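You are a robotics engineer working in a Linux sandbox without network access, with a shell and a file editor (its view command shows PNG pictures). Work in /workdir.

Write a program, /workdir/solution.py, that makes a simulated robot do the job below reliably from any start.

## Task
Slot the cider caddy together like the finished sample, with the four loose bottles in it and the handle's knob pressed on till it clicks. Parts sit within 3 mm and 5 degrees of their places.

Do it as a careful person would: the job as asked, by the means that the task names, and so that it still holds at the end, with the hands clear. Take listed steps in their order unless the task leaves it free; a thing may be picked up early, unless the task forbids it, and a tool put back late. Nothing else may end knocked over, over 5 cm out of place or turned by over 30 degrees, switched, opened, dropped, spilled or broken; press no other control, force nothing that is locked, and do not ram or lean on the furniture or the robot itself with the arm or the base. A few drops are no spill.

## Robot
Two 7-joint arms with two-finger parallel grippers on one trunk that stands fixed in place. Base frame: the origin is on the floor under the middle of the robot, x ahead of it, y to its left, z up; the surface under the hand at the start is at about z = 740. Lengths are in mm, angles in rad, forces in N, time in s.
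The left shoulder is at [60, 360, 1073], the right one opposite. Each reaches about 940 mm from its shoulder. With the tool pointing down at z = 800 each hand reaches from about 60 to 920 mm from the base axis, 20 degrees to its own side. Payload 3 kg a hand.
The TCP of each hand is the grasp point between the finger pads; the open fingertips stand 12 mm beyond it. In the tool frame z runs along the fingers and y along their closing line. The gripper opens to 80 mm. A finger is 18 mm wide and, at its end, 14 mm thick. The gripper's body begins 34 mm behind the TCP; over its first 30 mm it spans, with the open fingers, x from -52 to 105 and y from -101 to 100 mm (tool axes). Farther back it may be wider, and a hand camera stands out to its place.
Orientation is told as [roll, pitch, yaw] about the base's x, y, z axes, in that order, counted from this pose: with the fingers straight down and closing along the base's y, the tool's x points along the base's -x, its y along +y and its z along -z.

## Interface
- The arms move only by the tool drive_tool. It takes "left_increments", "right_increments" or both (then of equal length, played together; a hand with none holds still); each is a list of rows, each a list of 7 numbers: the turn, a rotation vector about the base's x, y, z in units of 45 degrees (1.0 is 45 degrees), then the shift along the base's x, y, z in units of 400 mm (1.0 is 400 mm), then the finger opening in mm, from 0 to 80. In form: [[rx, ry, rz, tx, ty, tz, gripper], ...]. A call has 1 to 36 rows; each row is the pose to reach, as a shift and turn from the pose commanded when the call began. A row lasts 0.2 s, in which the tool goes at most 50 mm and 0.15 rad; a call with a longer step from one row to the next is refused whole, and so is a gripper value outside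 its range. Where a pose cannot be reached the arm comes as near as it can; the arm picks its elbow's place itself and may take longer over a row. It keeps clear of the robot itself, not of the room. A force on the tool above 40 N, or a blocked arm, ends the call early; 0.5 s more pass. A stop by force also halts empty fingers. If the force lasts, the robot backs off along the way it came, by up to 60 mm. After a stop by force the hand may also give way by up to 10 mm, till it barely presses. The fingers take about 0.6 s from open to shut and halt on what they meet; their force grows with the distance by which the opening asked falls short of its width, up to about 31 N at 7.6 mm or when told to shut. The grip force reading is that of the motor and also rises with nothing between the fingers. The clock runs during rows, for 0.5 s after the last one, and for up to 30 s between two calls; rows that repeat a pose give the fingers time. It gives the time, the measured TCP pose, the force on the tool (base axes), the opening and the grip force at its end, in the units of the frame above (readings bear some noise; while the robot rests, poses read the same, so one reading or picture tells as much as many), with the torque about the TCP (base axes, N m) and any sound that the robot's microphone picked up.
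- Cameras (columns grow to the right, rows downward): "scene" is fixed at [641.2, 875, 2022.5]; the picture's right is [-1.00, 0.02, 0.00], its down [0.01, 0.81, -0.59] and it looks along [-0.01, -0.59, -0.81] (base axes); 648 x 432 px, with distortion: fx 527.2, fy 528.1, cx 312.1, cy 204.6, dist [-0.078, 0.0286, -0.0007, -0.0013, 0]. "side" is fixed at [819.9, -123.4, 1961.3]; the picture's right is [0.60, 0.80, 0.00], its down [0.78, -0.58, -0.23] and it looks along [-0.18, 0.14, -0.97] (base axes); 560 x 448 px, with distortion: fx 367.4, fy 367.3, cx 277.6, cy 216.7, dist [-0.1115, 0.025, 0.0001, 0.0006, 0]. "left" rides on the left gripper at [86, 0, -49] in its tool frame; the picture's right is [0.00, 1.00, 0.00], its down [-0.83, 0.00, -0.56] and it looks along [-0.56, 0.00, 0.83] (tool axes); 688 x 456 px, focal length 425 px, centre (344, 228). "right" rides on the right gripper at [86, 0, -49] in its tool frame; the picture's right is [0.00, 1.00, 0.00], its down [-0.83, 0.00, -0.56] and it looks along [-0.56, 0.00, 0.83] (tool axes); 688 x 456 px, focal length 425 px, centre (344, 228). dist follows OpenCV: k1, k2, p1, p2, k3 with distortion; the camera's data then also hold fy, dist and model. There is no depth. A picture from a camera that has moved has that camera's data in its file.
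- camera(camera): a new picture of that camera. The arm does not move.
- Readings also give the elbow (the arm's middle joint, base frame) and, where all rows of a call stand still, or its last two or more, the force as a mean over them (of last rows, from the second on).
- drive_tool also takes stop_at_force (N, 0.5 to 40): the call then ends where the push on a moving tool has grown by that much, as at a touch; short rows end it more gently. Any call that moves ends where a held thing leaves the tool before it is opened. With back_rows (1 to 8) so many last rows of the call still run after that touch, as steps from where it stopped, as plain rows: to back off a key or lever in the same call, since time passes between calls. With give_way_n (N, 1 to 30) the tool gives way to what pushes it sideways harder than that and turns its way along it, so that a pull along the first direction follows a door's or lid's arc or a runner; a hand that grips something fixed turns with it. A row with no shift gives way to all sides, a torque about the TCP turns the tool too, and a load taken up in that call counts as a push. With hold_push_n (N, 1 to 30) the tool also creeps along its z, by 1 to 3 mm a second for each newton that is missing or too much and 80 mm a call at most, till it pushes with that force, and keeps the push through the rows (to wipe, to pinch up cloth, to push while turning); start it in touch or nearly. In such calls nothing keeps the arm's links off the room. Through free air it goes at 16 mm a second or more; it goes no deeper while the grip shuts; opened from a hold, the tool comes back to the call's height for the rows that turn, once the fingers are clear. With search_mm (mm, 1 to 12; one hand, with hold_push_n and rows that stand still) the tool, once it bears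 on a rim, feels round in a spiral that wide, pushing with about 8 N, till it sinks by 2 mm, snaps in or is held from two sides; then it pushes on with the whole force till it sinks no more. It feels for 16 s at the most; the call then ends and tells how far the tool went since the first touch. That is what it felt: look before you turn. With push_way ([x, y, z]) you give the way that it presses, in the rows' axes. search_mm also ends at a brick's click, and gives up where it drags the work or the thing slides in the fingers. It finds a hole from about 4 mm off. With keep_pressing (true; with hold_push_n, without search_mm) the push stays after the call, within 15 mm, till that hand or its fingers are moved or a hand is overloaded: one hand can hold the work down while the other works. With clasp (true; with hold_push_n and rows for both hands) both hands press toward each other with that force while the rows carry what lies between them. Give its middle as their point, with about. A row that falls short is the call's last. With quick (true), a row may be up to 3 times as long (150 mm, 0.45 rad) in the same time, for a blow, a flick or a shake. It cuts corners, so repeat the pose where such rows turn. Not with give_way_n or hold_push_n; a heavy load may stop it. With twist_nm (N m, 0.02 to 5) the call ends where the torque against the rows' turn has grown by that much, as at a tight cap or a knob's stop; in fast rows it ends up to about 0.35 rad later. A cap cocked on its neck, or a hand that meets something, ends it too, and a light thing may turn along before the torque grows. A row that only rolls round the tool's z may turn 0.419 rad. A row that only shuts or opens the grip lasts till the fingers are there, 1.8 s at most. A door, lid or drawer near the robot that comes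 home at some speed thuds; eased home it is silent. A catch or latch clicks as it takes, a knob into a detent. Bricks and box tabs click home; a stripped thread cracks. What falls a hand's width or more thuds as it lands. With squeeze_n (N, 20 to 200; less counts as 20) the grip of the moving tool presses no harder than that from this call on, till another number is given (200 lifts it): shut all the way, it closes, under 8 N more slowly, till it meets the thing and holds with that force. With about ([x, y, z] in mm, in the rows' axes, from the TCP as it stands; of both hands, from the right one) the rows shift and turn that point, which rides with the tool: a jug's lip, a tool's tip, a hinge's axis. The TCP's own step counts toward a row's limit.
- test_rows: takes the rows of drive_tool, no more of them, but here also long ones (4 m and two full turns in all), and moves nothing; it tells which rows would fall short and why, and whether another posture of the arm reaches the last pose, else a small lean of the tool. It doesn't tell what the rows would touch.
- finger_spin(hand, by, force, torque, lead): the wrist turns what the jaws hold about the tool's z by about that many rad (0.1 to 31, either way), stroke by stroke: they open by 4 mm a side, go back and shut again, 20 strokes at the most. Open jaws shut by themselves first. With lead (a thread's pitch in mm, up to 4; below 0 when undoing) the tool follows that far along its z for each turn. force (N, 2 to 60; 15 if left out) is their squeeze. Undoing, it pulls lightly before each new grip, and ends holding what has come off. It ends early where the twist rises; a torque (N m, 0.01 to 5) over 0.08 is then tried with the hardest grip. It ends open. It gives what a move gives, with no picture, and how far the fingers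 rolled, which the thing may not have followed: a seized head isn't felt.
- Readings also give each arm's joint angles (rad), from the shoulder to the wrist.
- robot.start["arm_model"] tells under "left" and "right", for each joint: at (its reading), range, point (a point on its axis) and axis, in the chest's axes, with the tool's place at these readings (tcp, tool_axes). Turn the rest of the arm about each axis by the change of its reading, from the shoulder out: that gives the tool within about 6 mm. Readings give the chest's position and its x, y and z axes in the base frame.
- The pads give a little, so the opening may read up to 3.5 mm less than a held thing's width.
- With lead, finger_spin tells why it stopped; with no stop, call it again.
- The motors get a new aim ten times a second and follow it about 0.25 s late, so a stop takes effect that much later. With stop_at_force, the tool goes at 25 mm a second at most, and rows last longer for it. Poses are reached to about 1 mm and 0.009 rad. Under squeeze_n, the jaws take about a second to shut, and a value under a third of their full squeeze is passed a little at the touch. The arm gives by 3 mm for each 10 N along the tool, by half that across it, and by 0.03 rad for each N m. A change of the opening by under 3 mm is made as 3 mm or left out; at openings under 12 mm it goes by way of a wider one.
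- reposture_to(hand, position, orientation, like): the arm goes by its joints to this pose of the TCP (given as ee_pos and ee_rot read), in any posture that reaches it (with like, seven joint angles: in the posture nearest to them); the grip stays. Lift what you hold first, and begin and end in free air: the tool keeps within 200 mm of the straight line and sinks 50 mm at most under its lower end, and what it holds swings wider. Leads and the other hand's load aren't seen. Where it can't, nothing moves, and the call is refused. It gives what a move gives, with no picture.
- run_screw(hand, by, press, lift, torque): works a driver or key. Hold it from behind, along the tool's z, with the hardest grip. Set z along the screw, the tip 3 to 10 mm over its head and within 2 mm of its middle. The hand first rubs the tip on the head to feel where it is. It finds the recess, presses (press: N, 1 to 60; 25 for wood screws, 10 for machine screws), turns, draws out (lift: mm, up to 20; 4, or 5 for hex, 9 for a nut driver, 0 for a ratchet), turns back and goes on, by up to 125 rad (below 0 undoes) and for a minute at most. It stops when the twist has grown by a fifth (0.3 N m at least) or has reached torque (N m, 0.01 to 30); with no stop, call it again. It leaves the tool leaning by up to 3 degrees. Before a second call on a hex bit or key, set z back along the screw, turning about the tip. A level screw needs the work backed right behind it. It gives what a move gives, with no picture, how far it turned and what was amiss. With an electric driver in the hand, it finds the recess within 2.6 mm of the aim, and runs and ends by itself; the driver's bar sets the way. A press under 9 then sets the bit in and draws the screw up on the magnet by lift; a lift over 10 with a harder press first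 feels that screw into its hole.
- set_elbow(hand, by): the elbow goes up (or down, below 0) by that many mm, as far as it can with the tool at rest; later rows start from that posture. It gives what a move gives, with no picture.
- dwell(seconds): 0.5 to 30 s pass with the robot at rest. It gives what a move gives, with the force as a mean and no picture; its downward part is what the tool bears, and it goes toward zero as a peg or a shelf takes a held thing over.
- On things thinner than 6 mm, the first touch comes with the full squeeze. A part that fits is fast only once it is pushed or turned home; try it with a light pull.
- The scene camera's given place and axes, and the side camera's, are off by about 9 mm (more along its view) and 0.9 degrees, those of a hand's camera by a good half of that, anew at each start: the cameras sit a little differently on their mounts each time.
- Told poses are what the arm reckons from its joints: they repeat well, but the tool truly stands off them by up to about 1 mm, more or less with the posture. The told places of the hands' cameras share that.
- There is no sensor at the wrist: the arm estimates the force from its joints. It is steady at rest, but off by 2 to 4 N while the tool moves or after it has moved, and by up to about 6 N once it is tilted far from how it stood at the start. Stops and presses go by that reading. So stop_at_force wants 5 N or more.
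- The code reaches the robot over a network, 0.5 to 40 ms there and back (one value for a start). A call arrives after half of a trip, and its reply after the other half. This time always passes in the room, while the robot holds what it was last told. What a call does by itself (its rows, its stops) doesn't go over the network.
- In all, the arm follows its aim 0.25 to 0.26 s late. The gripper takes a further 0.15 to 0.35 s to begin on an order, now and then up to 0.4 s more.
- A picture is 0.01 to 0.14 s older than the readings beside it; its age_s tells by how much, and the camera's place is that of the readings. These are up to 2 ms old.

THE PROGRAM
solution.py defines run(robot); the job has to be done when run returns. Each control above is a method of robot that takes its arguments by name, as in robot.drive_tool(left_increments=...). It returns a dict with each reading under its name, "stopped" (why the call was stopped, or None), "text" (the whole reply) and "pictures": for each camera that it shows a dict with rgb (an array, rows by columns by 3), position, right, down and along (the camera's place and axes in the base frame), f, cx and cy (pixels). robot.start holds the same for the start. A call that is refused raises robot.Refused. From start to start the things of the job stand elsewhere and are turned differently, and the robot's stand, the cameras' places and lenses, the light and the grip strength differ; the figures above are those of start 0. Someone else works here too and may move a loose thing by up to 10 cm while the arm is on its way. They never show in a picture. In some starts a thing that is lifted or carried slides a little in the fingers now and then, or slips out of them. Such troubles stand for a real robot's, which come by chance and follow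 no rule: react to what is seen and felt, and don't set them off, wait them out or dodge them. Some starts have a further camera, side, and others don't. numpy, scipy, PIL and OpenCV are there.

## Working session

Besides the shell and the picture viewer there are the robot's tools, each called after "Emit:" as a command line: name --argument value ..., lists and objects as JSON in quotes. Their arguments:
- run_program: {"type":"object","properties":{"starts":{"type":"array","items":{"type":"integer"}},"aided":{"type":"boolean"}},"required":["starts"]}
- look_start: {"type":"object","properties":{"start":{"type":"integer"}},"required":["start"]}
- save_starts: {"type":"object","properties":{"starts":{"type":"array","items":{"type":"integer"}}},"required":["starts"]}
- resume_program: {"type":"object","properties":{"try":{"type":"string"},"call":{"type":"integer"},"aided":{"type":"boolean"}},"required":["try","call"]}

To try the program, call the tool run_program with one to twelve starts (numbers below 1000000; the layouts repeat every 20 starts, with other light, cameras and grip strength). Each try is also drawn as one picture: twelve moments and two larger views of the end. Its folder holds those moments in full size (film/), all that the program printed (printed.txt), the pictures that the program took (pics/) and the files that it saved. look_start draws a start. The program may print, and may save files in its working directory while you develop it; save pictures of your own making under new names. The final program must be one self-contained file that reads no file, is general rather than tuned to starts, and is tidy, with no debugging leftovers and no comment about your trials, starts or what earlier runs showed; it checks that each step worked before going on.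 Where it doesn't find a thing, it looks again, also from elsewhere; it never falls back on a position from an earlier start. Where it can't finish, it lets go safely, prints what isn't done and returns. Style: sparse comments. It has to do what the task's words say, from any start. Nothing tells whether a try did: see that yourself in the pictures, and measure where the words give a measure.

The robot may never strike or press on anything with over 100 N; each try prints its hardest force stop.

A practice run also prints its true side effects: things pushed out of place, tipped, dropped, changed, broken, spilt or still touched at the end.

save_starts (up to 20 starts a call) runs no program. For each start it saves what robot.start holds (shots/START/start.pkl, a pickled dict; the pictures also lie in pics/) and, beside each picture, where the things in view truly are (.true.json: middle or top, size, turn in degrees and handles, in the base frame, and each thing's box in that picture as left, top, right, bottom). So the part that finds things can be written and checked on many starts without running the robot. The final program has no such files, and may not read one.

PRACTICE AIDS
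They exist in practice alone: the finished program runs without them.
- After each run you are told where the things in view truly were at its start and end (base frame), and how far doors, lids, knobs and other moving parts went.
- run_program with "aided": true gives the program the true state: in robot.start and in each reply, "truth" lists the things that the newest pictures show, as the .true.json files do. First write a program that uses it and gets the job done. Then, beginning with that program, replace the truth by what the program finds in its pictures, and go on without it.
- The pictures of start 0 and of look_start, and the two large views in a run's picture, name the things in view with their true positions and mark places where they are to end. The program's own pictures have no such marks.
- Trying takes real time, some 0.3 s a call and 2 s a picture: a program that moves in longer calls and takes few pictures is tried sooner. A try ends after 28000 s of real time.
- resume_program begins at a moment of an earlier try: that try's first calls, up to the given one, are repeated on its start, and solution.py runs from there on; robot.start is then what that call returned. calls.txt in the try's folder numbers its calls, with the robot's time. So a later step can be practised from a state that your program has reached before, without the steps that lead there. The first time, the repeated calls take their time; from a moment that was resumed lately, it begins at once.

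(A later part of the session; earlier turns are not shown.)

```bash
cd /workdir && cat src/c0_colour.py src/c_vision.py
```

```text
def ramp(x, zero, one):
    return np.clip((x - zero) / (one - zero), 0, 1)


def classify(rgb):
    """For each pixel how well it suits each colour of the kit, with the table taken as grey."""
    logs = np.log(rgb + 6)
    red, blue, light = logs[..., 0] - logs[..., 1], logs[..., 2] - logs[..., 1], logs[..., 1]
    white = np.array([0.03, -0.11, 5.0])
    for spread_ in (0.12, 0.06):
        table = (np.hypot(red - white[0], blue - white[1]) < spread_) & (light > 4.1) & (light < 5.5)
        if table.mean() > 0.03:
            white = np.array([np.median(c[table][::7]) for c in (red, blue, light)], np.float32)
    cast = ramp(light, 5.58, 5.35)
    red, blue, light = red - white[0] * cast, blue - white[1] * cast, light - white[2]
    chroma, hue = np.hypot(red, blue), np.degrees(np.arctan2(blue, red))
    out = np.zeros(rgb.shape[:2] + (6,), np.float32)
    out[..., GREY] = ramp(chroma, 0.19, 0.11) * ramp(light, -1.1, -0.6)
    out[..., WOOD] = ramp(chroma, 0.12, 0.2) * ramp(hue, -82, -74) * ramp(hue, -38, -48) * ramp(light, -1.7, -0.9)
    out[..., BLUE] = ramp(0.55 * blue - 0.8 * red, 0.12, 0.25)
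    out[..., GREEN] = ramp(chroma, 0.2, 0.35) * ramp(hue, -135, -120) * ramp(hue, -82, -89)
    out[..., BROWN] = ramp(red, 0.06, 0.18) * np.maximum(ramp(hue, -72, -60) * ramp(light, -0.4, -0.85), ramp(hue, -48, -40))
    out[..., GOLD] = ramp(chroma, 0.14, 0.25) * ramp(hue, -100, -92) * ramp(hue, -66, -74)
    return out


# ---------------------------------------------------------------- seeing

class Thing:
    def __init__(self, shape, T):
        self.shape, self.T = shape, T

    @property
    def name(self):
        return self.shape.name

    @property
    def p(self):
        return self.T[:3, 3]

    @property
    def middle(self):
        return apply(self.T, self.shape.middle)

    def distance(self, points):
        return self.shape.distance(apply(inv(self.T), points))


def fingers(shape, tool, width):
    return [Thing(shape, tool @ at(yaw=yaw) @ at(y=width / 2)) for yaw in (0, 180)]


class Mount:
    """How a camera truly sits against its told place."""

    def __init__(self):
        self.T = np.eye(4)


class Eye:
    """A hand's camera with the tool at some pose; hands are the parts of the robot that it may see."""

    def __init__(self, tool, mount, hands):
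        self.told, self.mount, self.slack, self.hands = tool @ LENS, mount, np.eye(4), hands
        self.f, self.centre, self.size = np.array([425.0, 425.0]), np.array([343.5, 227.5]), np.array([688, 456])

    @property
    def T(self):
        return self.told @ self.mount.T @ self.slack

    def project(self, points):
        q = apply(inv(self.T), points)
        return q[..., :2] / np.maximum(q[..., 2:], 1.0) * self.f + self.centre

    def rays(self, pixels):
        flat = (np.asarray(pixels, float) - self.centre) / self.f
        return np.concatenate([flat, np.ones_like(flat[..., :1])], -1) @ self.T[:3, :3].T

    def inside(self, pixels, rim=2):
        return np.all((pixels > rim) & (pixels < self.size - 1 - rim), -1)

    def faces(self, thing):
        q = apply(inv(self.T), thing.middle)
        return np.all(np.abs(q[:2]) < (q[2] + 2 * thing.shape.radius) * self.size / 2 / self.f + thing.shape.radius)

    def cover(self, things, grow=0):
        """The pixels that these things take up."""
        mask = np.zeros(self.size[::-1], np.uint8)
        for thing in things:
            corners = apply(thing.T, thing.shape.corners)
            pixels = self.project(corners)
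            if ((corners - self.T[:3, 3]) @ self.T[:3, 2]).min() > 10 and self.inside(pixels, -100).any():
                for patch in np.split(np.round(pixels).astype(np.int32), thing.shape.cuts):
                    cv2.fillPoly(mask, [patch], 1)
        return cv2.dilate(mask, np.ones((2 * grow + 1, 2 * grow + 1), np.uint8)) > 0

    def first(self, points, things, short=1.0):
        """For each point the index of the nearest thing in front of it, or -1."""
        eye = self.T[:3, 3]
        best, index = np.full(len(points), np.inf), np.full(len(points), -1)
        length = norm(points - eye, axis=1)
        ways = (points - eye) / length[:, None]
        for k, thing in enumerate(things):
            to = thing.middle - eye
            near = np.flatnonzero((norm(np.cross(ways, to), axis=1) < thing.shape.radius) & (ways @ to - thing.shape.radius < length))
            if len(near):
                back = inv(thing.T)
                t = thing.shape.entry(apply(back, eye), apply(back, points[near]), short)
                closer = t < best[near]
                best[near[closer]], index[near[closer]] = t[closer], k
        return index


class View(Eye):
    def __init__(self, picture, tool, mount, hands):
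        axes = Rotation.from_matrix(np.array([picture["right"], picture["down"], picture["along"]]).T).as_matrix()
        super().__init__(pose(tool[:3, 3], axes @ LENS[:3, :3].T), mount, hands)
        self.smooth = cv2.GaussianBlur(picture["rgb"].astype(np.float32), (0, 0), 0.6)
        self.classes = classify(self.smooth)
        self.f = np.array([picture["f"], picture.get("fy", picture["f"])])
        self.centre = np.array([picture["cx"], picture["cy"]]) - 0.5
        self.size = np.array(self.smooth.shape[1::-1])


def sample(image, pixels):
    flat = pixels.reshape(-1, 2).astype(np.float32)
    padded = np.resize(flat, (-(-len(flat) // 256), 256, 2))
    layers = [cv2.remap(np.ascontiguousarray(image[..., k:k + 4]), padded, None, cv2.INTER_LINEAR,
                        borderMode=cv2.BORDER_REPLICATE).reshape(padded.size // 2, -1) for k in range(0, image.shape[2], 4)]
    return np.hstack(layers)[:len(flat)].reshape(*pixels.shape[:-1], -1)


class Edges:
    """The edge points of a thing that a view should show, and where the picture has them."""

    def __init__(self, view, thing, others, reach):
        shape, self.view, self.thing = thing.shape, view, thing
        eye = apply(inv(thing.T), view.T[:3, 3])
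        ways = unit(eye - shape.points)
        face1, face2 = np.sum(ways * shape.n1, 1), np.sum(ways * shape.n2, 1)
        rim = (face1 > 0) != (face2 > 0)
        world = apply(thing.T, shape.points)
        pixels = view.project(world)
        ahead = (world - view.T[:3, 3]) @ view.T[:3, 2] > 30
        index = np.flatnonzero((rim | (shape.crease & (np.minimum(face1, face2) > 0.1))) & ahead & view.inside(pixels, 4))
        if len(index):
            lifted = shape.points[index] + 0.4 * unit(shape.n1[index] + shape.n2[index])
            index = index[view.first(apply(thing.T, lifted), [thing] + others + view.hands) < 0]
        along = view.project(apply(thing.T, shape.points[index] + 0.5 * shape.tangents[index])) - pixels[index]
        keep = norm(along, axis=1) > 0.1
        index, along = index[keep], unit(along[keep])
        self.index, self.points, self.count = index, shape.points[index], len(index)
        self.rim = rim[index]
        if not self.count:
            self.normals, self.targets, self.weights = np.zeros((0, 2)), np.zeros((0, 2)), np.zeros(0)
            return
        pixels, normals = pixels[index], along[:, ::-1] * [1, -1]
        outward = view.project(apply(thing.T, self.points + 0.5 * (shape.n1 + shape.n2)[index])) - pixels
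        normals *= np.where(np.sum(outward * normals, 1) < 0, -1, 1)[:, None]
        self.normals = normals
        self.match(pixels, along, shape.colours[index], reach)

    def match(self, pixels, along, colours, reach):
        offsets = np.arange(-reach - 3, reach + 3.1, 0.5)
        line = pixels[:, None] + offsets[:, None] * self.normals[:, None]
        profile = np.mean([sample(self.view.smooth, line + k * along[:, None]) for k in (-1.5, 0, 1.5)], 0)
        rows = np.arange(self.count)
        own = sample(self.view.classes, line)[rows, :, colours]
        slope = norm(profile[:, 2:] - profile[:, :-2], axis=2)
        level = np.sqrt(profile[:, 6:-6].mean(2) / 128 + 0.15)
        left, here, right = slope[:, 4:-6], slope[:, 5:-5], slope[:, 6:-4]
        inner, outer = np.maximum(own[:, 1:-11], own[:, 3:-9]), own[:, 11:-1]
        likely = np.where(self.rim[:, None], (self.thing.shape.sheen + inner) * (1.3 - outer), 0.03 + np.minimum(inner, outer))
        strength = np.minimum(here / level, 25) * likely * ((here >= left) & (here > right))
        offsets = offsets[6:-6]
        pick = np.argmax(strength * np.exp(-0.5 * (offsets / (0.7 * reach)) ** 2), 1)
        a, b, c = left[rows, pick], here[rows, pick], right[rows, pick]
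        offset = offsets[pick] + 0.25 * np.clip((a - c) / np.minimum(a - 2 * b + c, -1e-6), -1, 1)
        self.targets = pixels + offset[:, None] * self.normals
        self.weights = np.clip((strength[rows, pick] - 2.0) / 8, 0, 1) * np.where(self.rim, 1.0, 0.5)

    def residuals(self):
        return np.sum((self.view.project(apply(self.thing.T, self.points)) - self.targets) * self.normals, 1)

    def slopes(self):
        """How the residuals change with a step of the thing and with a step of the camera."""
        to_camera = inv(self.view.T) @ self.thing.T
        q = apply(to_camera, self.points)
        n = self.normals * self.view.f
        g = np.c_[n, -np.sum(n * q[:, :2], 1) / q[:, 2]] / q[:, 2:]
        local = g @ to_camera[:3, :3]
        return np.c_[local, np.cross(self.points, local)], -np.c_[g, np.cross(q, g)]


def spread(shift, tilt=None, z=None, yaw=None):
    degrees = [tilt, tilt, tilt if yaw is None else yaw]
    return np.r_[shift, shift, shift if z is None else z, rad(degrees)]


def carried(A):
    """Turns a small step of a frame into the step of a frame that stands at A in it."""
    R = A[:3, :3].T
    return np.block([[R, -R @ np.cross(np.eye(3), A[:3, 3])], [np.zeros((3, 3)), R]])


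def fit(free, views, others=(), reaches=(8, 5, 3, 2), groups=(), mounts=(), slack=None):
    """Moves the things in free (thing: spread of its pose) till their edges lie on those of the views.

    A group (things, frame, spread) also moves as one; slack (view: spread) lets single pictures shift.
    Returns for each thing the share of its outline that was found and the number of outline points.
    """
    spreads = {**free, **{mount: spread(6, 0.6, 9) for mount in mounts}, **(slack or {}), **{k: g[2] for k, g in enumerate(groups)}}
    for view in slack or ():
        view.slack = np.eye(4)
    place = {owner: slice(6 * k, 6 * k + 6) for k, owner in enumerate(spreads)}
    stiffness = np.concatenate(list(spreads.values())) ** -2.0
    total = np.zeros(len(stiffness))
    links = {thing: [(thing, np.eye(6))] + [(k, carried(inv(frame) @ thing.T))
                                            for k, (members, frame, _) in enumerate(groups) if thing in members] for thing in free}
    scene = list(free) + [o for o in others if o not in free]
    for reach in reaches:
        sets = [Edges(view, thing, [o for o in scene if o is not thing], reach) for view in views for thing in free if view.faces(thing)]
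        sets = [e for e in sets if e.count]
        for scale in (0.5 * reach, 0.3 * reach, max(0.15 * reach, 0.5)):
            H, b = np.diag(stiffness), stiffness * total
            for e in sets:
                r = e.residuals()
                w = e.weights / (1 + (r / scale) ** 2) ** 2 / max(scale, 1.0) ** 2 * min(1.0, 100 / e.count)
                by_thing, by_camera = e.slopes()
                parts = [(place[owner], by_thing @ A) for owner, A in links[e.thing]]
                parts += [(place[owner], by_camera) for owner in (e.view.mount, e.view) if owner in place]
                for i, Ji in parts:
                    b[i] += Ji.T @ (w * r)
                    for j, Jj in parts:
                        H[i, j] += Ji.T @ (w[:, None] * Jj)
            step = -np.linalg.solve(H, b)
            total += step
            for k, (members, frame, _) in enumerate(groups):
                change = nudged(frame, step[place[k]]) @ inv(frame)
                for thing in members:
                    thing.T = change @ thing.T
            for owner in (*free, *mounts):
                owner.T = nudged(owner.T, step[place[owner]])
            for view in slack or ():
                view.slack = nudged(view.slack, step[place[view]])
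    quality = {}
    for thing in free:
        found = [((np.abs(e.residuals()) < 1.2) & (e.weights > 0.1))[e.rim] for e in sets if e.thing is thing]
        found = np.concatenate(found) if found else np.zeros(0)
        quality[thing] = (found.mean() if len(found) else 0.0, len(found))
    return quality
```

```bash
cd /workdir && cat src/d_search.py src/e_arm.py
```

```text
# ---------------------------------------------------------------- searching

ROOM = (370, 1120), (-680, 680)
RESTING = spread(15, 0.3, 0.5, 8)


class Template:
    """Points in and round some parts (shape, pose) as they rest, sorted by height and colour."""

    def __init__(self, parts, period=180, lowest=2.0, play=spread(0.01, 0.01)):
        self.parts, self.period, self.play = parts, period, play
        things = [Thing(shape, T) for shape, T in parts]
        points = np.concatenate([apply(t.T, t.shape.hull) for t in things])
        low, high = points.min(0), points.max(0)
        self.reach = norm(points[:, :2], axis=1).max() + 15
        self.layers = []
        random = np.random.default_rng(0)
        foot = max(low[2] + 2, lowest)
        for z in np.linspace(foot, high[2] - 2.5, int(np.clip((high[2] - foot) / 6, 2, 7))):
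            grid = np.stack(np.meshgrid(*(np.arange(low[k] - 12, high[k] + 12, 1.5) for k in (0, 1)), [z]), -1).reshape(-1, 3)
            solids = [(solid.colour, solid.distance(apply(inv(t.T), grid))) for t in things for solid in t.shape.solids]
            nearest = np.min([d for _, d in solids], 0)
            for colour in {c for c, _ in solids}:
                own = np.min([d for c, d in solids if c == colour], 0)
                inner, outer = grid[(own < -1) & (own > -14), :2], grid[(own < 11) & (nearest > 5), :2]
                if len(inner) > 8:
                    self.layers.append((z, colour, *(random.permutation(p)[:40] for p in (inner, outer))))


def standing(shape):
    return Template([(shape, at())], 0 if shape.round else 180, {BOTTLE: 80, PEG: 20, FLOOR: 20}.get(shape, 6))


def unexplained(views, known):
    return [{None: (~view.cover(list(known) + view.hands, 2)).astype(np.float32)} for view in views]


def evidence(views, known, z, colour, xs, ys):
    """How much the views agree that this colour lies at each cell of a level plane."""
    plane = np.array([[xs[1] - xs[0], 0, xs[0]], [0, ys[1] - ys[0], ys[0]], [0, 0, z], [0, 0, 1]])
    sums = np.zeros((len(ys), len(xs), 2), np.float32)
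    for view, free in zip(views, known):
        K = np.array([[view.f[0], 0, view.centre[0]], [0, view.f[1], view.centre[1]], [0, 0, 1]])
        H = K @ (inv(view.T) @ plane)[:3]
        if colour not in free:
            free[colour] = cv2.merge([(view.classes[..., colour] - view.classes[..., GREY]) * free[None], free[None]])
        ahead = H[2, 0] * np.arange(len(xs)) + H[2, 1] * np.arange(len(ys))[:, None] + H[2, 2] > 30
        sums += ahead[..., None] * cv2.warpPerspective(free[colour], H, (len(xs), len(ys)), flags=cv2.INTER_LINEAR | cv2.WARP_INVERSE_MAP)
    return sums[..., 0] / (sums[..., 1] + 0.5)


def search(template, views, known, area=ROOM, count=4, cell=3.0):
    """The likeliest places (score, pose on the table) of a template, leaving out what the known things explain."""
    rim = int(template.reach / cell) + 1
    xs, ys = (np.arange(low - rim * cell, high + rim * cell, cell) for low, high in area)
    free = unexplained(views, known)
    maps = [evidence(views, free, TABLE + z, colour, xs, ys) for z, colour, _, _ in template.layers]
    rows, columns = len(ys) - 2 * rim, len(xs) - 2 * rim
    best, best_yaw = np.full((rows, columns), -9, np.float32), np.zeros((rows, columns))
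    for yaw in np.arange(0, template.period or 1, np.clip(500 / template.reach, 4, 15)):
        R, score = at(yaw=yaw)[:2, :2], np.zeros((rows, columns), np.float32)
        for layer, (_, _, inner, outer) in zip(maps, template.layers):
            for points, weight in ((inner, 1.0), (outer, -0.4)):
                part = np.zeros_like(score)
                for i, j in np.round(points @ R.T / cell).astype(int) + rim:
                    part += layer[j:j + rows, i:i + columns]
                score += part * np.float32(weight / max(len(points), 1) / len(maps))
        best_yaw[score > best] = yaw
        best = np.maximum(best, score)
    peaks = np.argwhere((best == ndimage.maximum_filter(best, 11)) & (best > 0.1))
    peaks = sorted(peaks, key=lambda cell_: -best[tuple(cell_)])[:count]
    return [(best[j, i], at(xs[i + rim], ys[j + rim], TABLE, best_yaw[j, i])) for j, i in peaks]


def table_outline(views, known):
    """The table top as a convex polygon."""
    xs, ys = np.arange(300, 1300, 4.0), np.arange(-800, 800, 4.0)
    grey = evidence(views, unexplained(views, known), TABLE, GOLD, xs, ys) < -0.45
    labels, _ = ndimage.label(ndimage.binary_opening(grey, iterations=4))
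    rows, columns = np.nonzero(labels == np.argmax(np.bincount(labels.ravel())[1:]) + 1)
    return cv2.convexHull(np.c_[xs[columns], ys[rows]].astype(np.float32))[:, 0]


# ---------------------------------------------------------------- arms

class Trouble(Exception):
    """A step did not go as planned."""


class NoWay(Trouble):
    """An arm cannot get there; nothing has moved."""


def hand_pose(p, yaw=0.0, pitch=0.0, pad=0.0):
    """Fingers down at p, turned by yaw and then tipped so that they point ahead by pitch."""
    return at(*p, yaw) @ spin(Y, -pitch) @ pose(R=DOWN) @ at(z=-pad)


def viewpoint(target, yaw, elevation, distance):
    T = hand_pose((0, 0, 0), yaw, 55.8 - elevation)
    return shifted(T, np.asarray(target) - apply(T @ LENS, Z * distance))


def yaw_of(T):
    """The turn about the vertical, apart from any lean."""
    R = T[:3, :3] @ DOWN
    return np.degrees(np.arctan2(R[1, 0] - R[0, 1], R[0, 0] + R[1, 1]))


def between(a, b, limit=40.0):
    """The gap between two things, looked at no farther than limit."""
    if norm(a.middle - b.middle) - a.shape.radius - b.shape.radius > limit:
        return limit
    for one, other in ((a, b), (b, a)):
        points = apply(inv(other.T) @ one.T, one.shape.hull)
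        points = points[np.all((points > other.shape.low - limit) & (points < other.shape.high + limit), 1)]
        if len(points):
            limit = min(limit, other.shape.distance(points).min())
        if limit <= 0:
            break
    return limit


class Chain:
    """An arm's kinematics."""

    def __init__(self, model, chest, sign):
        self.sign = sign
        self.zero, self.range = np.array(model["at"]), np.array(model["range"])
        self.points, self.axes = apply(chest, model["point"]), unit(np.array(model["axis"]) @ chest[:3, :3].T)
        self.tool = chest @ pose(model["tcp"], np.array(model["tool_axes"]).T)
        self.shoulder = self.points[0]
        self.K = np.array([np.cross(np.eye(3), axis) for axis in self.axes])

    def forward(self, q):
        R, t = np.tile(np.eye(3), (len(q), 1, 1)), np.zeros((len(q), 3))
        points, axes = [], []
        for K, point, axis, angle in zip(self.K, self.points, self.axes, (q - self.zero).T):
            points.append(R @ point + t)
            axes.append(R @ axis)
            R = R @ (np.eye(3) + np.sin(angle)[:, None, None] * K + (1 - np.cos(angle))[:, None, None] * (K @ K))
            t = points[-1] - R @ point
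        return R @ self.tool[:3, :3], R @ self.tool[:3, 3] + t, np.stack(points, 1), np.stack(axes, 1)

    def bearing(self, T):
        wrist = apply(T, -207 * Z) - self.shoulder
        return np.degrees(np.arctan2(wrist[1], wrist[0]))

    def twist(self, T):
        """The hand's yaw, counted so that it stays within the last joint's range."""
        middle = self.bearing(T) - 45 * self.sign
        return middle + wrap(yaw_of(T) - middle)

    def solve(self, poses):
        """Elbow-up joint angles for each pose, and how awkward they are (inf: out of reach)."""
        poses = np.array(poses)
        q = np.array([[-self.sign * rad(self.bearing(T)), 0.3, 0, 1.8, 0, 1.0, self.sign * rad(self.twist(T) - self.bearing(T))]
                      for T in poses])
        for _ in range(25):
            R, p, points, axes = self.forward(q)
            error = np.c_[(poses[:, :3, 3] - p) / 300, Rotation.from_matrix(poses[:, :3, :3] @ R.transpose(0, 2, 1)).as_rotvec()]
            J = np.concatenate([np.cross(axes, p[:, None] - points) / 300, axes], 2)
            H = J @ J.transpose(0, 2, 1) + np.diag([1, 1, 3, 1, 1, 1, 1]) * 1e-3
            b = J @ error[..., None]
            b[:, 2, 0] -= 2e-3 * q[:, 2]
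            step = np.linalg.solve(H, b)[..., 0]
            q += step * np.minimum(1, 0.5 / np.maximum(np.abs(step).max(1, keepdims=True), 1e-9))
            q[:, 3] = np.maximum(q[:, 3], 0.6)
        spare = np.minimum(q - self.range[:, 0], self.range[:, 1] - q).min(1)
        awkward = 2 * ramp(spare, 0.7, 0.1) + 2 * ramp(q[:, 3], 1.3, 0.8) + 2 * ramp(q[:, 5], 0.45, 0) + ramp(np.abs(q[:, 4]), 1.2, 2.4)
        return q, np.where((norm(error, axis=1) < 0.01) & (spare > 0.1) & (q[:, 3] > 0.78), awkward, np.inf)

    def links(self, q):
        """Centres of balls that cover the forearm and the wrist."""
        points = self.forward(np.atleast_2d(q))[2]
        forearm = [points[:, 3] + (points[:, 4] - points[:, 3]) * s for s in np.linspace(0, 1, 6)]
        return np.stack(forearm + [points[:, 6]], 1)


class Arm:
    LINK = 72.0

    def __init__(self, robot, side, things):
        self.robot, self.side, self.things = robot, side, things
        self.sign = 1 if side == "left" else -1
        start = robot.start
        self.chain = Chain(start["arm_model"][side], pose(start["chest position"], np.array(start["chest axes"]).T), self.sign)
        self.mount, self.other = Mount(), None
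        self.held = self.hold = self.grasp = None
        self.opening = 80.0
        self.read(start)
        self.aim = self.T
        self.home = hand_pose((400, 470 * self.sign, 1130))

    def read(self, reply):
        if self.side + "_ee_pos" in reply:
            self.T = pose(reply[self.side + "_ee_pos"], Rotation.from_euler("xyz", reply[self.side + "_ee_rot"]).as_matrix() @ DOWN)
            self.force, self.width = np.array(reply[self.side + "_force"]), reply[self.side + "_width"]
            self.q = np.array(reply[self.side + "_joint angles"])
            if self.held:
                self.held.T = self.T @ self.hold

    def call(self, control, **arguments):
        try:
            reply = getattr(self.robot, control)(**arguments)
        except self.robot.Refused as refusal:
            raise Trouble(f"the robot refused a move: {refusal}")
        self.read(reply)
        self.other.read(reply)
        return reply

    def rows(self, poses):
        rows, last = [], np.zeros(3)
        for T in poses:
            v = turn_of(T[:3, :3] @ self.aim[:3, :3].T)
            last = min(v, v - 2 * np.pi * unit(v), key=lambda w: norm(w - last))
            rows.append([*(last / (np.pi / 4)).tolist(), *((T - self.aim)[:3, 3] / 400).tolist(), float(self.opening)])
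        return rows

    def drive(self, poses, **options):
        """Plays poses as rows; returns the last reply."""
        while True:
            count = next((k for k, T in enumerate(poses[:36]) if gap(self.aim, T)[1] > 150), 36)
            reply = self.call("drive_tool", **{self.side + "_increments": self.rows(poses[:count])}, **options)
            self.aim, poses = poses[:count][-1], poses[count:]
            if reply["stopped"] or gap(self.aim, self.T)[0] > 12:
                self.aim, poses = self.T, []
            if not poses:
                return reply

    def line(self, A, B, mm, degrees):
        """Poses from A to B; the hand turns the way that its last joint allows."""
        yaws = [self.chain.twist(T) for T in (A, B)]
        if abs(wrap(yaws[1] - yaws[0])) < 20:
            yaws[1] = yaws[0] + wrap(yaws[1] - yaws[0])
        a, b = (pose(T[:3, 3], turn(-Z * rad(yaw)) @ T[:3, :3]) for T, yaw in zip((A, B), yaws))
        count = int(max(gap(a, b)[0] / mm, (gap(a, b)[1] + abs(yaws[1] - yaws[0])) / degrees)) + 1
        shares = np.arange(1, count + 1) / count
        steps = [blend(a, b, s) for s in shares]
        return [pose(T[:3, 3], turn(Z * rad(np.interp(s, (0, 1), yaws))) @ T[:3, :3]) for T, s in zip(steps, shares)]

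    def paced(self, waypoints, speed):
        """Rows through the waypoints at speed (mm a row), easing in and out."""
        fine = [self.aim]
        for T in waypoints:
            fine += self.line(fine[-1], T, speed / 8, min(speed / 5, 8.0) / 8)
        picks, k = [], 0
        while k < len(fine) - 1:
            k += max(1, min(8, 2 + 2 * len(picks), (len(fine) - k) // 2))
            picks.append(fine[k])
        return picks

    def move(self, *waypoints, speed=36.0, opening=None):
        self.opening = self.opening if opening is None else opening
        reply = self.drive(self.paced(waypoints, speed))
        off = gap(self.T, waypoints[-1])
        if reply["stopped"] or off[0] > 4 or off[1] > 2:
            self.aim = self.T
            raise Trouble(f"the {self.side} arm was stopped: {reply['stopped'] or 'out of reach'}")
        self.aim = blend(self.aim, self.T, 0.25)

    def settle(self, T):
        self.move(T, speed=12)
        for _ in range(2):
            shift, degrees = gap(self.T, T)
            if shift < 0.5 and degrees < 0.3:
                break
            self.drive([pose(self.aim[:3, 3] + (T - self.T)[:3, 3], T[:3, :3] @ self.T[:3, :3].T @ self.aim[:3, :3])])

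    def feel(self, by, force=6.0, speed=4.0):
        """Goes straight on till something pushes back; returns whether it did."""
        count = int(norm(by) / speed) + 1
        return bool(self.drive([shifted(self.aim, by * k / count) for k in range(1, count + 1)], stop_at_force=force)["stopped"])

    def grip(self, opening):
        self.opening = opening
        self.drive([self.aim] * 2)

    def take(self, thing, hold, grasp):
        self.held, self.hold, self.grasp = thing, hold, grasp
        thing.T = self.T @ hold

    def release(self):
        self.held = None
        self.grip(self.grasp.release)

    def snap(self):
        picture = self.robot.camera(camera=self.side)["pictures"][self.side]
        return View(picture, self.T, self.mount, fingers(BLIND, self.T, self.width) + self.other.body()[:3])

    def body(self, T=None, width=None, load=None):
        """The hand, and what it holds (load: shape and its pose in the tool frame), as things."""
        T, width = self.T if T is None else T, self.width if width is None else width
        if load is None and self.held:
            load = self.held.shape, self.hold
        return [Thing(PALM, T)] + fingers(FINGER, T, width) + ([Thing(load[0], T @ load[1])] if load else [])

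    def room(self, T, things, width=None, load=None, q=None, limit=30.0):
        """The least gap between the arm at T and the things or the table."""
        for part in self.body(T, width, load):
            if part.shape in (PALM, FINGER):
                limit = min(limit, apply(part.T, part.shape.hull)[:, 2].min() - TABLE)
            for thing in things:
                limit = between(part, thing, limit)
                if limit <= 0:
                    return limit
        if q is not None:
            balls = self.chain.links(q)[0]
            limit = min([limit, balls[:, 2].min() - TABLE - self.LINK] + [thing.distance(balls).min() - self.LINK for thing in things])
        return limit

    def apart(self, T, q, width=None, load=None, their=None):
        """The least gap between the arm at T and the other arm, as it stands or at their (pose, joint angles)."""
        their_T, their_q = their or (self.other.T, self.other.q)
        mine, theirs = self.body(T, width, load), self.other.body(their_T)
        my_balls, their_balls = self.chain.links(q)[0], self.other.chain.links(their_q)[0]
        gaps = [norm(my_balls[:, None] - their_balls, axis=2).min() - 2 * self.LINK]
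        gaps += [part.distance(balls).min() - self.LINK for parts, balls in ((mine, their_balls), (theirs, my_balls)) for part in parts]
        return min(gaps + [between(a, b, 60) for a in mine for b in theirs])

    def obstacles(self, but=()):
        return [t for t in self.things if t not in (self.held, self.other.held, *but)]

    def reaches(self, poses):
        """Asks the robot whether the arm can follow these poses from where it stands."""
        picks = np.unique(np.linspace(0, len(poses) - 1, 30).round().astype(int))
        try:
            reply = self.robot.test_rows(**{self.side + "_increments": self.rows([poses[k] for k in picks])})
        except self.robot.Refused:
            return True
        return "fall short" not in reply["text"]

    def routes(self, goal):
        def raised(T, z):
            T = shifted(T, Z * max(0, z - T[2, 3]))
            for _ in range(12):
                if norm(apply(T, -207 * Z) - self.chain.shoulder) < 770:
                    break
                T = shifted(T, 15 * unit((self.chain.shoulder - T[:3, 3]) * [1, 1, 0]))
            return T

        yield [goal]
        lowest = max(self.T[2, 3], goal[2, 3])
        heights = [lowest] + [z for z in (900, 960, 1020, 1080, 1140, 1200) if z > lowest + 20]
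        for z in heights:
            yield [raised(self.T, z), raised(goal, z), goal]
        for z in heights[::-1]:
            near = hand_pose((450, 0.5 * (self.T[1, 3] + goal[1, 3]), z), 0.5 * (self.chain.twist(self.T) + self.chain.twist(goal)))
            yield [raised(self.T, z), near, raised(goal, z), goal]

    def passable(self, route, width):
        path = [self.T]
        for T in route:
            path += self.line(path[-1], T, 18, 7)
        q, awkward = self.chain.solve(path)
        if not np.isfinite(awkward[2:]).all():
            return False
        things = self.obstacles()
        ends = [(k, self.room(path[k], things, width, q=q[k]), self.apart(path[k], q[k], width)) for k in (0, len(path) - 1)]
        for k in np.argsort([T[2, 3] for T in path]):
            room = min([22] + [r - 2 + 2 * abs(k - end) for end, r, _ in ends])
            apart = min([45] + [a - 2 + 2 * abs(k - end) for end, _, a in ends])
            if self.room(path[k], things, width, q=q[k], limit=room + 1) < room or self.apart(path[k], q[k], width) < apart:
                return False
        return self.reaches(path[1:])

    def travel(self, goal, opening=None):
        """Goes to a pose in free air by a clear way."""
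        width = self.width if self.held or opening is None else max(self.width, opening)
        for again in (False, True):
            for route in self.routes(goal):
                if self.passable(route, width):
                    return self.move(*route, speed=30 if self.held else 44, opening=opening)
            if not again:
                self.call("set_elbow", hand=self.side, by=150)
                self.aim = self.T
        raise NoWay(f"no clear way for the {self.side} arm")

    def park(self):
        if gap(self.T, self.home)[0] > 10:
            self.travel(self.home)
        if abs(self.q[2]) > 0.5 or abs(self.q[4]) > 0.8:
            self.call("reposture_to", hand=self.side, position=self.home[:3, 3].tolist(), orientation=[0.0, 0.0, 0.0],
                      like=self.chain.solve([self.home])[0][0].tolist())
            self.aim = self.T
```

```bash
cd /workdir && cat src/f_bench.py src/g_plan.py
```

```text
# ---------------------------------------------------------------- the table and what stands on it

ASSEMBLED = (
    [(FLOOR, at())] + [(END, at(s * END_X, 0, 0, 90)) for s in (1, -1)] + [(RAIL, at(0, s * RAIL_Y, RAIL_Z)) for s in (1, -1)]
    + [(LOWER, at(z=BOARD_TOP)), (UPPER, at(z=BOARD_TOP, yaw=90))] + [(PEG, at(s * PEG_X, 0, 2, 90)) for s in (1, -1)]
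    + [(BOTTLE, at(s * CELL, t * CELL, BOARD_TOP)) for s in (1, -1) for t in (1, -1)]
    + [(HANDLE, at(END_X + 21, 0, HOLE_Z) @ spin(Y, -90)), (KNOB, at(-END_X - 6, 0, HOLE_Z) @ spin(Y, -90))])
STOPS = [((560, 450), 0, 75, 480), ((660, 430), 60, 58, 500), ((820, 470), 0, 55, 520), ((760, 430), -70, 62, 500),
         ((900, 220), -25, 62, 470), ((820, 60), -15, 55, 520), ((560, 60), 0, 75, 480), ((620, 0), -90, 55, 500),
         ((500, 250), -165, 66, 480)]
MORE_STOPS = [((520, 480), 110, 65, 470), ((640, 560), 30, 70, 470), ((880, 420), 15, 70, 430), ((760, 250), 0, 80, 450),
              ((540, 250), -60, 70, 460)]
FIXED = spread(0.01, 0.01)
SLACK = spread(0.5, 0.05)


def racked(divider):
    return [(RACK, at()), (divider, at(0, -55, 8)), (RAIL, at(z=8)), (END, at(0, 55, 8))]


def merit(quality, things):
    """The share of these things' outlines that was found; thin evidence counts for less."""
    return sum(quality[t][0] * quality[t][1] for t in things) / (sum(quality[t][1] for t in things) + 12)


class Bench:
    def __init__(self, robot):
        self.things = []
        self.arms = self.left, self.right = Arm(robot, "left", self.things), Arm(robot, "right", self.things)
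        self.left.other, self.right.other = self.right, self.left
        self.sample, self.outline = [], None

    def loose(self, shape):
        return [t for t in self.things if t.shape is shape and t not in self.sample]

    def tour(self, stops):
        views = []
        for arm in self.arms:
            arm.other.park()
            for (x, y), yaw, elevation, distance in stops:
                try:
                    arm.travel(viewpoint((x, y * arm.sign, TABLE), yaw * arm.sign, elevation, distance), 80)
                except NoWay:
                    continue
                views.append(arm.snap())
            arm.park()
        return views

    def best_match(self, templates, views, area=ROOM, count=3, but=()):
        """Searches for the templates; returns (merit, things) of the likeliest place."""
        known = [t for t in self.things if t not in but]
        places = [(score, template, T) for template in templates for score, T in search(template, views, known, area, count)]
        places.sort(key=lambda place: -place[0])
        best = 0.0, 0.0, []
        for score, template, T in places[:count]:
            if score < places[0][0] - 0.2:
                break
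            for yaw in (0, 90) if template.parts[0][0] is PEG else (0,):
                things = [Thing(shape, T @ at(yaw=yaw) @ local) for shape, local in template.parts]
                seen = [t for t in things if len(things) < 5 or t.shape in (END, RAIL)]
                quality = fit({t: template.play for t in seen}, views, known + things, (12, 7, 4, 2), [(things, T, RESTING)])
                if not any(a.shape is b.shape and norm(a.middle - b.middle) < 20 for a in things for b in known):
                    best = max(best, (merit(quality, seen) + score, merit(quality, seen), things), key=lambda b: b[0])
        return best[1:]

    def calibrate(self, views, reaches):
        things = [t for shape in (FLOOR, END, RAIL, HOLDER) for t in self.loose(shape)]
        free = {t: RESTING if t.shape in (FLOOR, HOLDER) else spread(3, 2, 0.5) for t in things}
        return fit(free, views, self.things, reaches, mounts=[arm.mount for arm in self.arms], slack={v: SLACK for v in views})

    def survey(self):
        """Finds every part, and learns from them how the two cameras sit."""
        for arm in self.arms:
            arm.move(shifted(arm.T, Z * max(0, 1100 - arm.T[2, 3])))
        views = self.tour(STOPS)
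        spare = [MORE_STOPS]
        places = search(Template([(FLOOR, at())], lowest=20), views, [])
        self.things += [Thing(FLOOR, T) for _, T in places[:1]]
        if not self.things or merit(self.calibrate(views, (18, 12, 8, 5, 3, 2)), self.things) < 0.5:
            raise Trouble("the caddy's floor was not found")
        self.sample = self.best_match([Template(ASSEMBLED, lowest=40)], views)[1]
        self.things += self.sample
        wanted = [("rack", [Template(racked(divider), 360, 16, spread(1, 1.5, 0.3))]) for divider in (LOWER, UPPER)]
        wanted += [("peg holder", [Template([(HOLDER, at())], lowest=12)]),
                   ("handle", [Template([(REST, at()), (HANDLE, at(93.5, 0, 24) @ spin(Y, -90))], 360, 18, spread(2, 1, 2))])]
        wanted += [(shape.name, [standing(shape)]) for shape in (BOTTLE,) * 4 + (PEG, PEG, KNOB)]
        for name, templates in wanted:
            share, things = self.best_match(templates, views)
            if share < 0.4 and spare:
                views += self.tour(spare.pop())
                share, things = self.best_match(templates, views)
            if share < 0.3:
                raise Trouble(f"a {name} was not found")
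            self.things += things
        self.sort_dividers(views)
        self.outline = table_outline(views, self.things)
        for arm in self.arms:
            close = []
            for _ in range(3):
                close.append(self.glance(arm, self.loose(FLOOR), 230, unlike=close))
            views += close
            arm.park()
        self.calibrate(views, (4, 2, 2))

    def sort_dividers(self, views):
        """Tells the two dividers apart by where their slots open."""
        pair = self.loose(LOWER) + self.loose(UPPER)
        shares = []
        for divider in pair:
            trials = [Thing(shape, divider.T) for shape in (LOWER, UPPER)]
            others = [t for t in self.things if t is not divider]
            lower, upper = (fit({t: spread(1, 1)}, views, others, (2,))[t][0] for t in trials)
            shares.append(lower - upper)
        for divider, shape in zip(pair if shares[0] > shares[1] else pair[::-1], (LOWER, UPPER)):
            divider.shape = shape

    def outlooks(self, arm, focus, distance, facing=None, unlike=(), keep_off=()):
        """Tool poses from which this arm's camera shows the things in focus well, the best first."""
        points = np.concatenate([apply(t.T, t.shape.hull[::max(1, len(t.shape.hull) // 24)]) for t in focus])
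        target = (points.min(0) + points.max(0)) / 2
        poses = [viewpoint(target, yaw, elevation, distance * farther)
                 for yaw in range(-180, 180, 20) for elevation in (32, 46, 60, 76) for farther in (1, 1.3, 1.7)]
        q, cost = arm.chain.solve(poses)
        for k, T in enumerate(poses):
            eye = T @ LENS
            cost[k] += 1.5 * (norm(eye[:3, 3] - target) / distance - 1) + gap(arm.T, T)[0] / 1000 + abs(arm.chain.twist(T) - arm.chain.twist(arm.T)) / 300
            cost[k] += sum(4 * ramp(eye[:3, 2] @ view.T[:3, 2], 0.4, 1) for view in unlike)
            cost[k] += 0 if facing is None else 2.5 * (1 - abs(eye[:3, 2] @ facing))
        things = [t for t in self.things if t is not arm.held]
        others = [t for t in things if t not in focus] + arm.other.body()[:3]
        good = []
        for k in np.argsort(cost)[:np.isfinite(cost).sum()]:
            if len(good) > 2 and cost[k] > sorted(good)[2][0]:
                break
            eye = Eye(poses[k], arm.mount, fingers(BLIND, poses[k], 80))
            seen = np.mean(eye.inside(eye.project(points), 10) & (eye.first(points, others + eye.hands, 3) < 0))
            if len(good) > 2 and cost[k] + 6 * (1 - seen) > sorted(good)[2][0]:
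                continue
            if (seen > 0.3 and arm.room(poses[k], things, 80, q=q[k], limit=36) > 35 and arm.apart(poses[k], q[k], 80) > 50
                    and all(arm.apart(poses[k], q[k], 80, their=state) > 50 for state in keep_off)):
                good.append((cost[k] + 6 * (1 - seen), k))
        return [poses[k] for _, k in sorted(good)]

    def approach(self, arm, focus, distance, **wishes):
        for T in self.outlooks(arm, focus, distance, **wishes):
            try:
                return arm.travel(T, 80)
            except NoWay:
                continue
        raise NoWay(f"the {arm.side} camera cannot get a view of the {focus[0].name}")

    def glance(self, arm, focus, distance, **wishes):
        self.approach(arm, focus, distance, **wishes)
        return arm.snap()


# ---------------------------------------------------------------- planning

class Grasp:
    """A pose of the tool in a part's frame, with the part's width between the pads."""

    def __init__(self, point, yaw, pitch, width, cost):
        self.T, self.width, self.cost = hand_pose(point, yaw, pitch, PAD), width, cost
        self.opening, self.release = min(width + 22, 80), min(width + 12, 80)


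def fan(points, pitches, width, yaw=0, easy=0, cost=0.0):
    return [Grasp(point, yaw, sign * pitch, width, cost + abs(pitch - easy) / 50)
            for point in points for pitch in pitches for sign in ((1, -1) if pitch else (1,))]


GRASPS = {
    FLOOR: fan([(77, 0, 21), (-77, 0, 21)], (0, 20), 44),
    END: fan([(0, 0, 194)], (0, 15, 30), 12),
    RAIL: fan([(0, 0, 39)], (0, 15, 30), 8) + fan([(25, 0, 39), (-25, 0, 39)], (0, 20), 8, cost=0.7),
    LOWER: fan([(18, 0, 49), (-18, 0, 49)], (0, 15, 30), 8),
    UPPER: fan([(19, 0, 49), (-19, 0, 49)], (0, 15, 30), 8),
    PEG: (fan([(0, 0, 42)], (0, 20, 40), 26, 90) + fan([(0, 5, 44), (0, -5, 44)], (37, 40, 43), 26, 90)
          + fan([(0, 0, 42)], (0, 20, 40), 20, cost=0.3)),
    BOTTLE: fan([(0, 0, 122)], (0, 15, 25, 35), 28),
    KNOB: fan([(0, 0, 13)], (0,), 28) + fan([(0, 0, 15)], (20, 35), 28),
    HANDLE: fan([(0, 0, 4.5)], (70, 90, 110), 28, easy=90),
}


def twins(shape):
    """The turns that leave a part looking the same."""
    return [at(yaw=yaw) for yaw in range(0, 360, 15 if shape.round else 180)]


def backed(T, by):
    return T @ at(z=-by)


class Plan:
    def __init__(self, cost, arm, grasp, taken, put):
        self.cost, self.arm, self.grasp, self.taken, self.put = cost, arm, grasp, taken, put


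class Ground:
    """Level distances to whatever reaches up to a point's height."""
    CELL, LOW, LEVELS = 4.0, np.array([100, -900]), np.array([0, 18, 30, 42, 52, 70, 110, 150, 220])

    def __init__(self, things):
        patches = [patch for t in things for patch in np.split(apply(t.T, t.shape.corners), t.shape.cuts)]
        height = np.full((450, 330), -99, np.float32)
        for patch in sorted(patches, key=lambda patch: patch[:, 2].max()):
            cv2.fillPoly(height, [np.round((patch[:, :2] - self.LOW) / self.CELL).astype(np.int32)], patch[:, 2].max() - TABLE)
        self.fields = np.array([cv2.distanceTransform((height < level - 6).astype(np.uint8), cv2.DIST_L2, 5) for level in self.LEVELS])

    def clearance(self, points):
        i, j = np.moveaxis(np.clip((points[..., :2] - self.LOW) / self.CELL + 0.5, 0, [329, 449]).astype(int), -1, 0)
        return self.fields[np.maximum(np.searchsorted(self.LEVELS, points[..., 2] - TABLE, "right") - 1, 0), j, i] * self.CELL


def sheet(x, y, z):
    return np.stack(np.meshgrid(np.linspace(-x, x, int(x / 6)), np.linspace(-y, y, int(y / 6)), [z]), -1).reshape(-1, 3)


def peg_lanes():
    hand = apply(at(PEG_X + 5, 0, 46) @ hand_pose((0, 0, 0), 180, 40, PAD), PALM.hull[::3])
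    hand = hand[hand[:, 2] < 150]
    return np.r_[hand, hand * [-1, 1, 1]]


# The room that the work needs about the floor, before and after the ends have left their racks.
EARLY_ROOM = np.r_[sheet(138, 90, 0), sheet(112, 112, 110)]
LATE_ROOM = np.r_[peg_lanes(), sheet(100, 172, 120)]


class Planner(Bench):
    def stance(self, arm, poses, things, width, least=2.0):
        """What it costs to have the hand at these poses, for nearness to the things and for awkward joints."""
        q, awkward = arm.chain.solve(poses)
        if not np.isfinite(awkward).all():
            return np.inf
        room = 14.0
        for T, joints in zip(poses, q):
            room = arm.room(T, things, width, NOTHING, joints, room)
            if room < least:
                return np.inf
        return awkward.max() + 3 * ramp(room, 14, 2) ** 2

    def cheapest(self, arm, grasp, T, shape, judge, limit):
        """The twin of a part at T that suits a grasp best, and its cost."""
        options = twins(shape)
        tools = [T @ twin @ grasp.T for twin in options]
        lean = np.array([np.degrees(np.arccos(np.clip(-tool[2, 2], -1, 1))) for tool in tools])
        bias = np.array([abs(tool[2, 1]) * 6 + abs(arm.chain.twist(tool) - arm.chain.bearing(tool)) / 300 for tool in tools])
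        bounds = np.where(lean < 100, arm.chain.solve(tools)[1] + bias, np.inf)
        best = limit, None
        for k in np.argsort(bounds):
            if bounds[k] < best[0]:
                cost = judge(tools[k]) + bias[k]
                if cost < best[0]:
                    best = cost, options[k]
        return best

    def taking(self, arm, grasp, thing, things, limit=np.inf):
        def judge(tool):
            if arm.room(tool, [thing], grasp.opening, NOTHING, limit=3) < 2:
                return np.inf
            return self.stance(arm, [tool, backed(tool, 35), backed(tool, 75), shifted(tool, 40 * Z)], things, grasp.opening)
        return self.cheapest(arm, grasp, thing.T, thing.shape, judge, limit)

    def putting(self, arm, grasp, shape, goal, way, things, limit=np.inf):
        def judge(tool):
            poses = [tool, backed(tool, 35), backed(tool, 75)] + [shifted(tool, step * share) for step in way for share in (0.5, 1)]
            return self.stance(arm, poses, things, grasp.release)
        return self.cheapest(arm, grasp, goal, shape, judge, limit)

    def plan(self, thing, goal, way, ignored=(), arms=None):
        """The best way for one arm to take a thing and put it at the goal, coming in by the offsets in way."""
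        things = [t for t in self.things if t is not thing and t not in ignored]
        best = Plan(np.inf, None, None, None, None)
        for grasp in sorted(GRASPS[thing.shape], key=lambda grasp: grasp.cost):
            for arm in arms or self.arms:
                cost = grasp.cost + (abs(thing.p[1] - 150 * arm.sign) + abs(goal[1, 3] - 150 * arm.sign)) / 600
                put_cost, put = self.putting(arm, grasp, thing.shape, goal, way, things, best.cost - cost)
                if put is not None:
                    take_cost, taken = self.taking(arm, grasp, thing, things, best.cost - cost - put_cost)
                    if taken is not None:
                        best = Plan(cost + put_cost + take_cost, arm, grasp, taken, put)
        return best

    def inset(self, points):
        """How far points lie inside the table's edge."""
        sides = unit(np.roll(self.outline, -1, 0) - self.outline)
        inward = sides[:, ::-1] * [-1, 1]
        inward *= np.sign(np.sum((self.outline.mean(0) - self.outline) * inward, 1))[:, None]
        return (points[..., :2] @ inward.T - np.sum(self.outline * inward, 1)).min(-1)

    def small(self):
        return [t for shape in (PEG, KNOB, BOTTLE) for t in self.loose(shape)]

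    def in_the_way(self, thing, site):
        return thing.distance(apply(site, np.r_[EARLY_ROOM + 8 * Z, LATE_ROOM])).min() < 14

    def sites(self, floor):
        """Places for the floor that leave room for the work, the best first; its x points to the left."""
        fixed = [t for t in self.things if t is not floor and t not in self.small()]
        early, late = Ground(fixed), Ground([t for t in fixed if t in self.sample or t.shape not in (END, LOWER, UPPER)])
        present = at(*floor.p[:2], TABLE, 90 + wrap(heading(floor.T) - 90, 180))
        sites = np.array([present] + [at(x, y, TABLE, yaw) for x in range(480, 720, 12) for y in range(-180, 181, 12) for yaw in range(50, 131, 10)])

        def placed(points, chosen):
            return points @ chosen[:, :3, :3].transpose(0, 2, 1) + chosen[:, None, :3, 3]

        room = np.concatenate([np.min([early.clearance(placed(EARLY_ROOM, part)).min(1), late.clearance(placed(LATE_ROOM, part)).min(1),
                                       self.inset(placed(sheet(138, 90, 0)[[0, 22, -23, -1]], part)).min(1)], 0)
                               for part in np.array_split(sites, 20)])
        cost = np.array([(abs(heading(T) - 90) / 30) ** 2 + ((T[0, 3] - 570) / 110) ** 2 + (T[1, 3] / 130) ** 2 for T in sites])
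        cost += 5 * ramp(room, 40, 0) ** 2 + np.where(room < 6, 100, 0)
        cost[0] -= 0.6
        order = np.argsort(cost)[:120]
        for k in order:
            cost[k] += 0.7 * sum(self.in_the_way(t, sites[k]) for t in self.small())
        return [sites[k] for k in sorted(order, key=lambda k: cost[k])]

    def spots(self, thing, site, near):
        """Free places on the table, clear of the work, the best first."""
        ground = Ground([t for t in self.things if t is not thing] + [Thing(WORK, site)])
        grid = np.stack(np.meshgrid(np.arange(420, 860, 12), np.arange(-560, 561, 12), [TABLE]), -1).reshape(-1, 3)
        size = norm(thing.shape.hull[:, :2], axis=1).max()
        room = np.minimum(ground.clearance(grid), self.inset(grid) + 10) - size
        cost = np.where(room > 25, 3 * ramp(room, 110, 25) ** 2 + norm(grid - near, axis=1) / 250, np.inf)
        spots = []
        for k in np.argsort(cost)[:np.isfinite(cost).sum()]:
            if all(norm(grid[k] - spot) > 50 for spot in spots):
                spots.append(grid[k])
        return spots


NOTHING = ()
WORK = Shape("work", [block(GREY, (-140, 140), (-95, 95), (0, 10)), block(GREY, (-250, 250), (-30, 30), (0, 10))], 20)
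```

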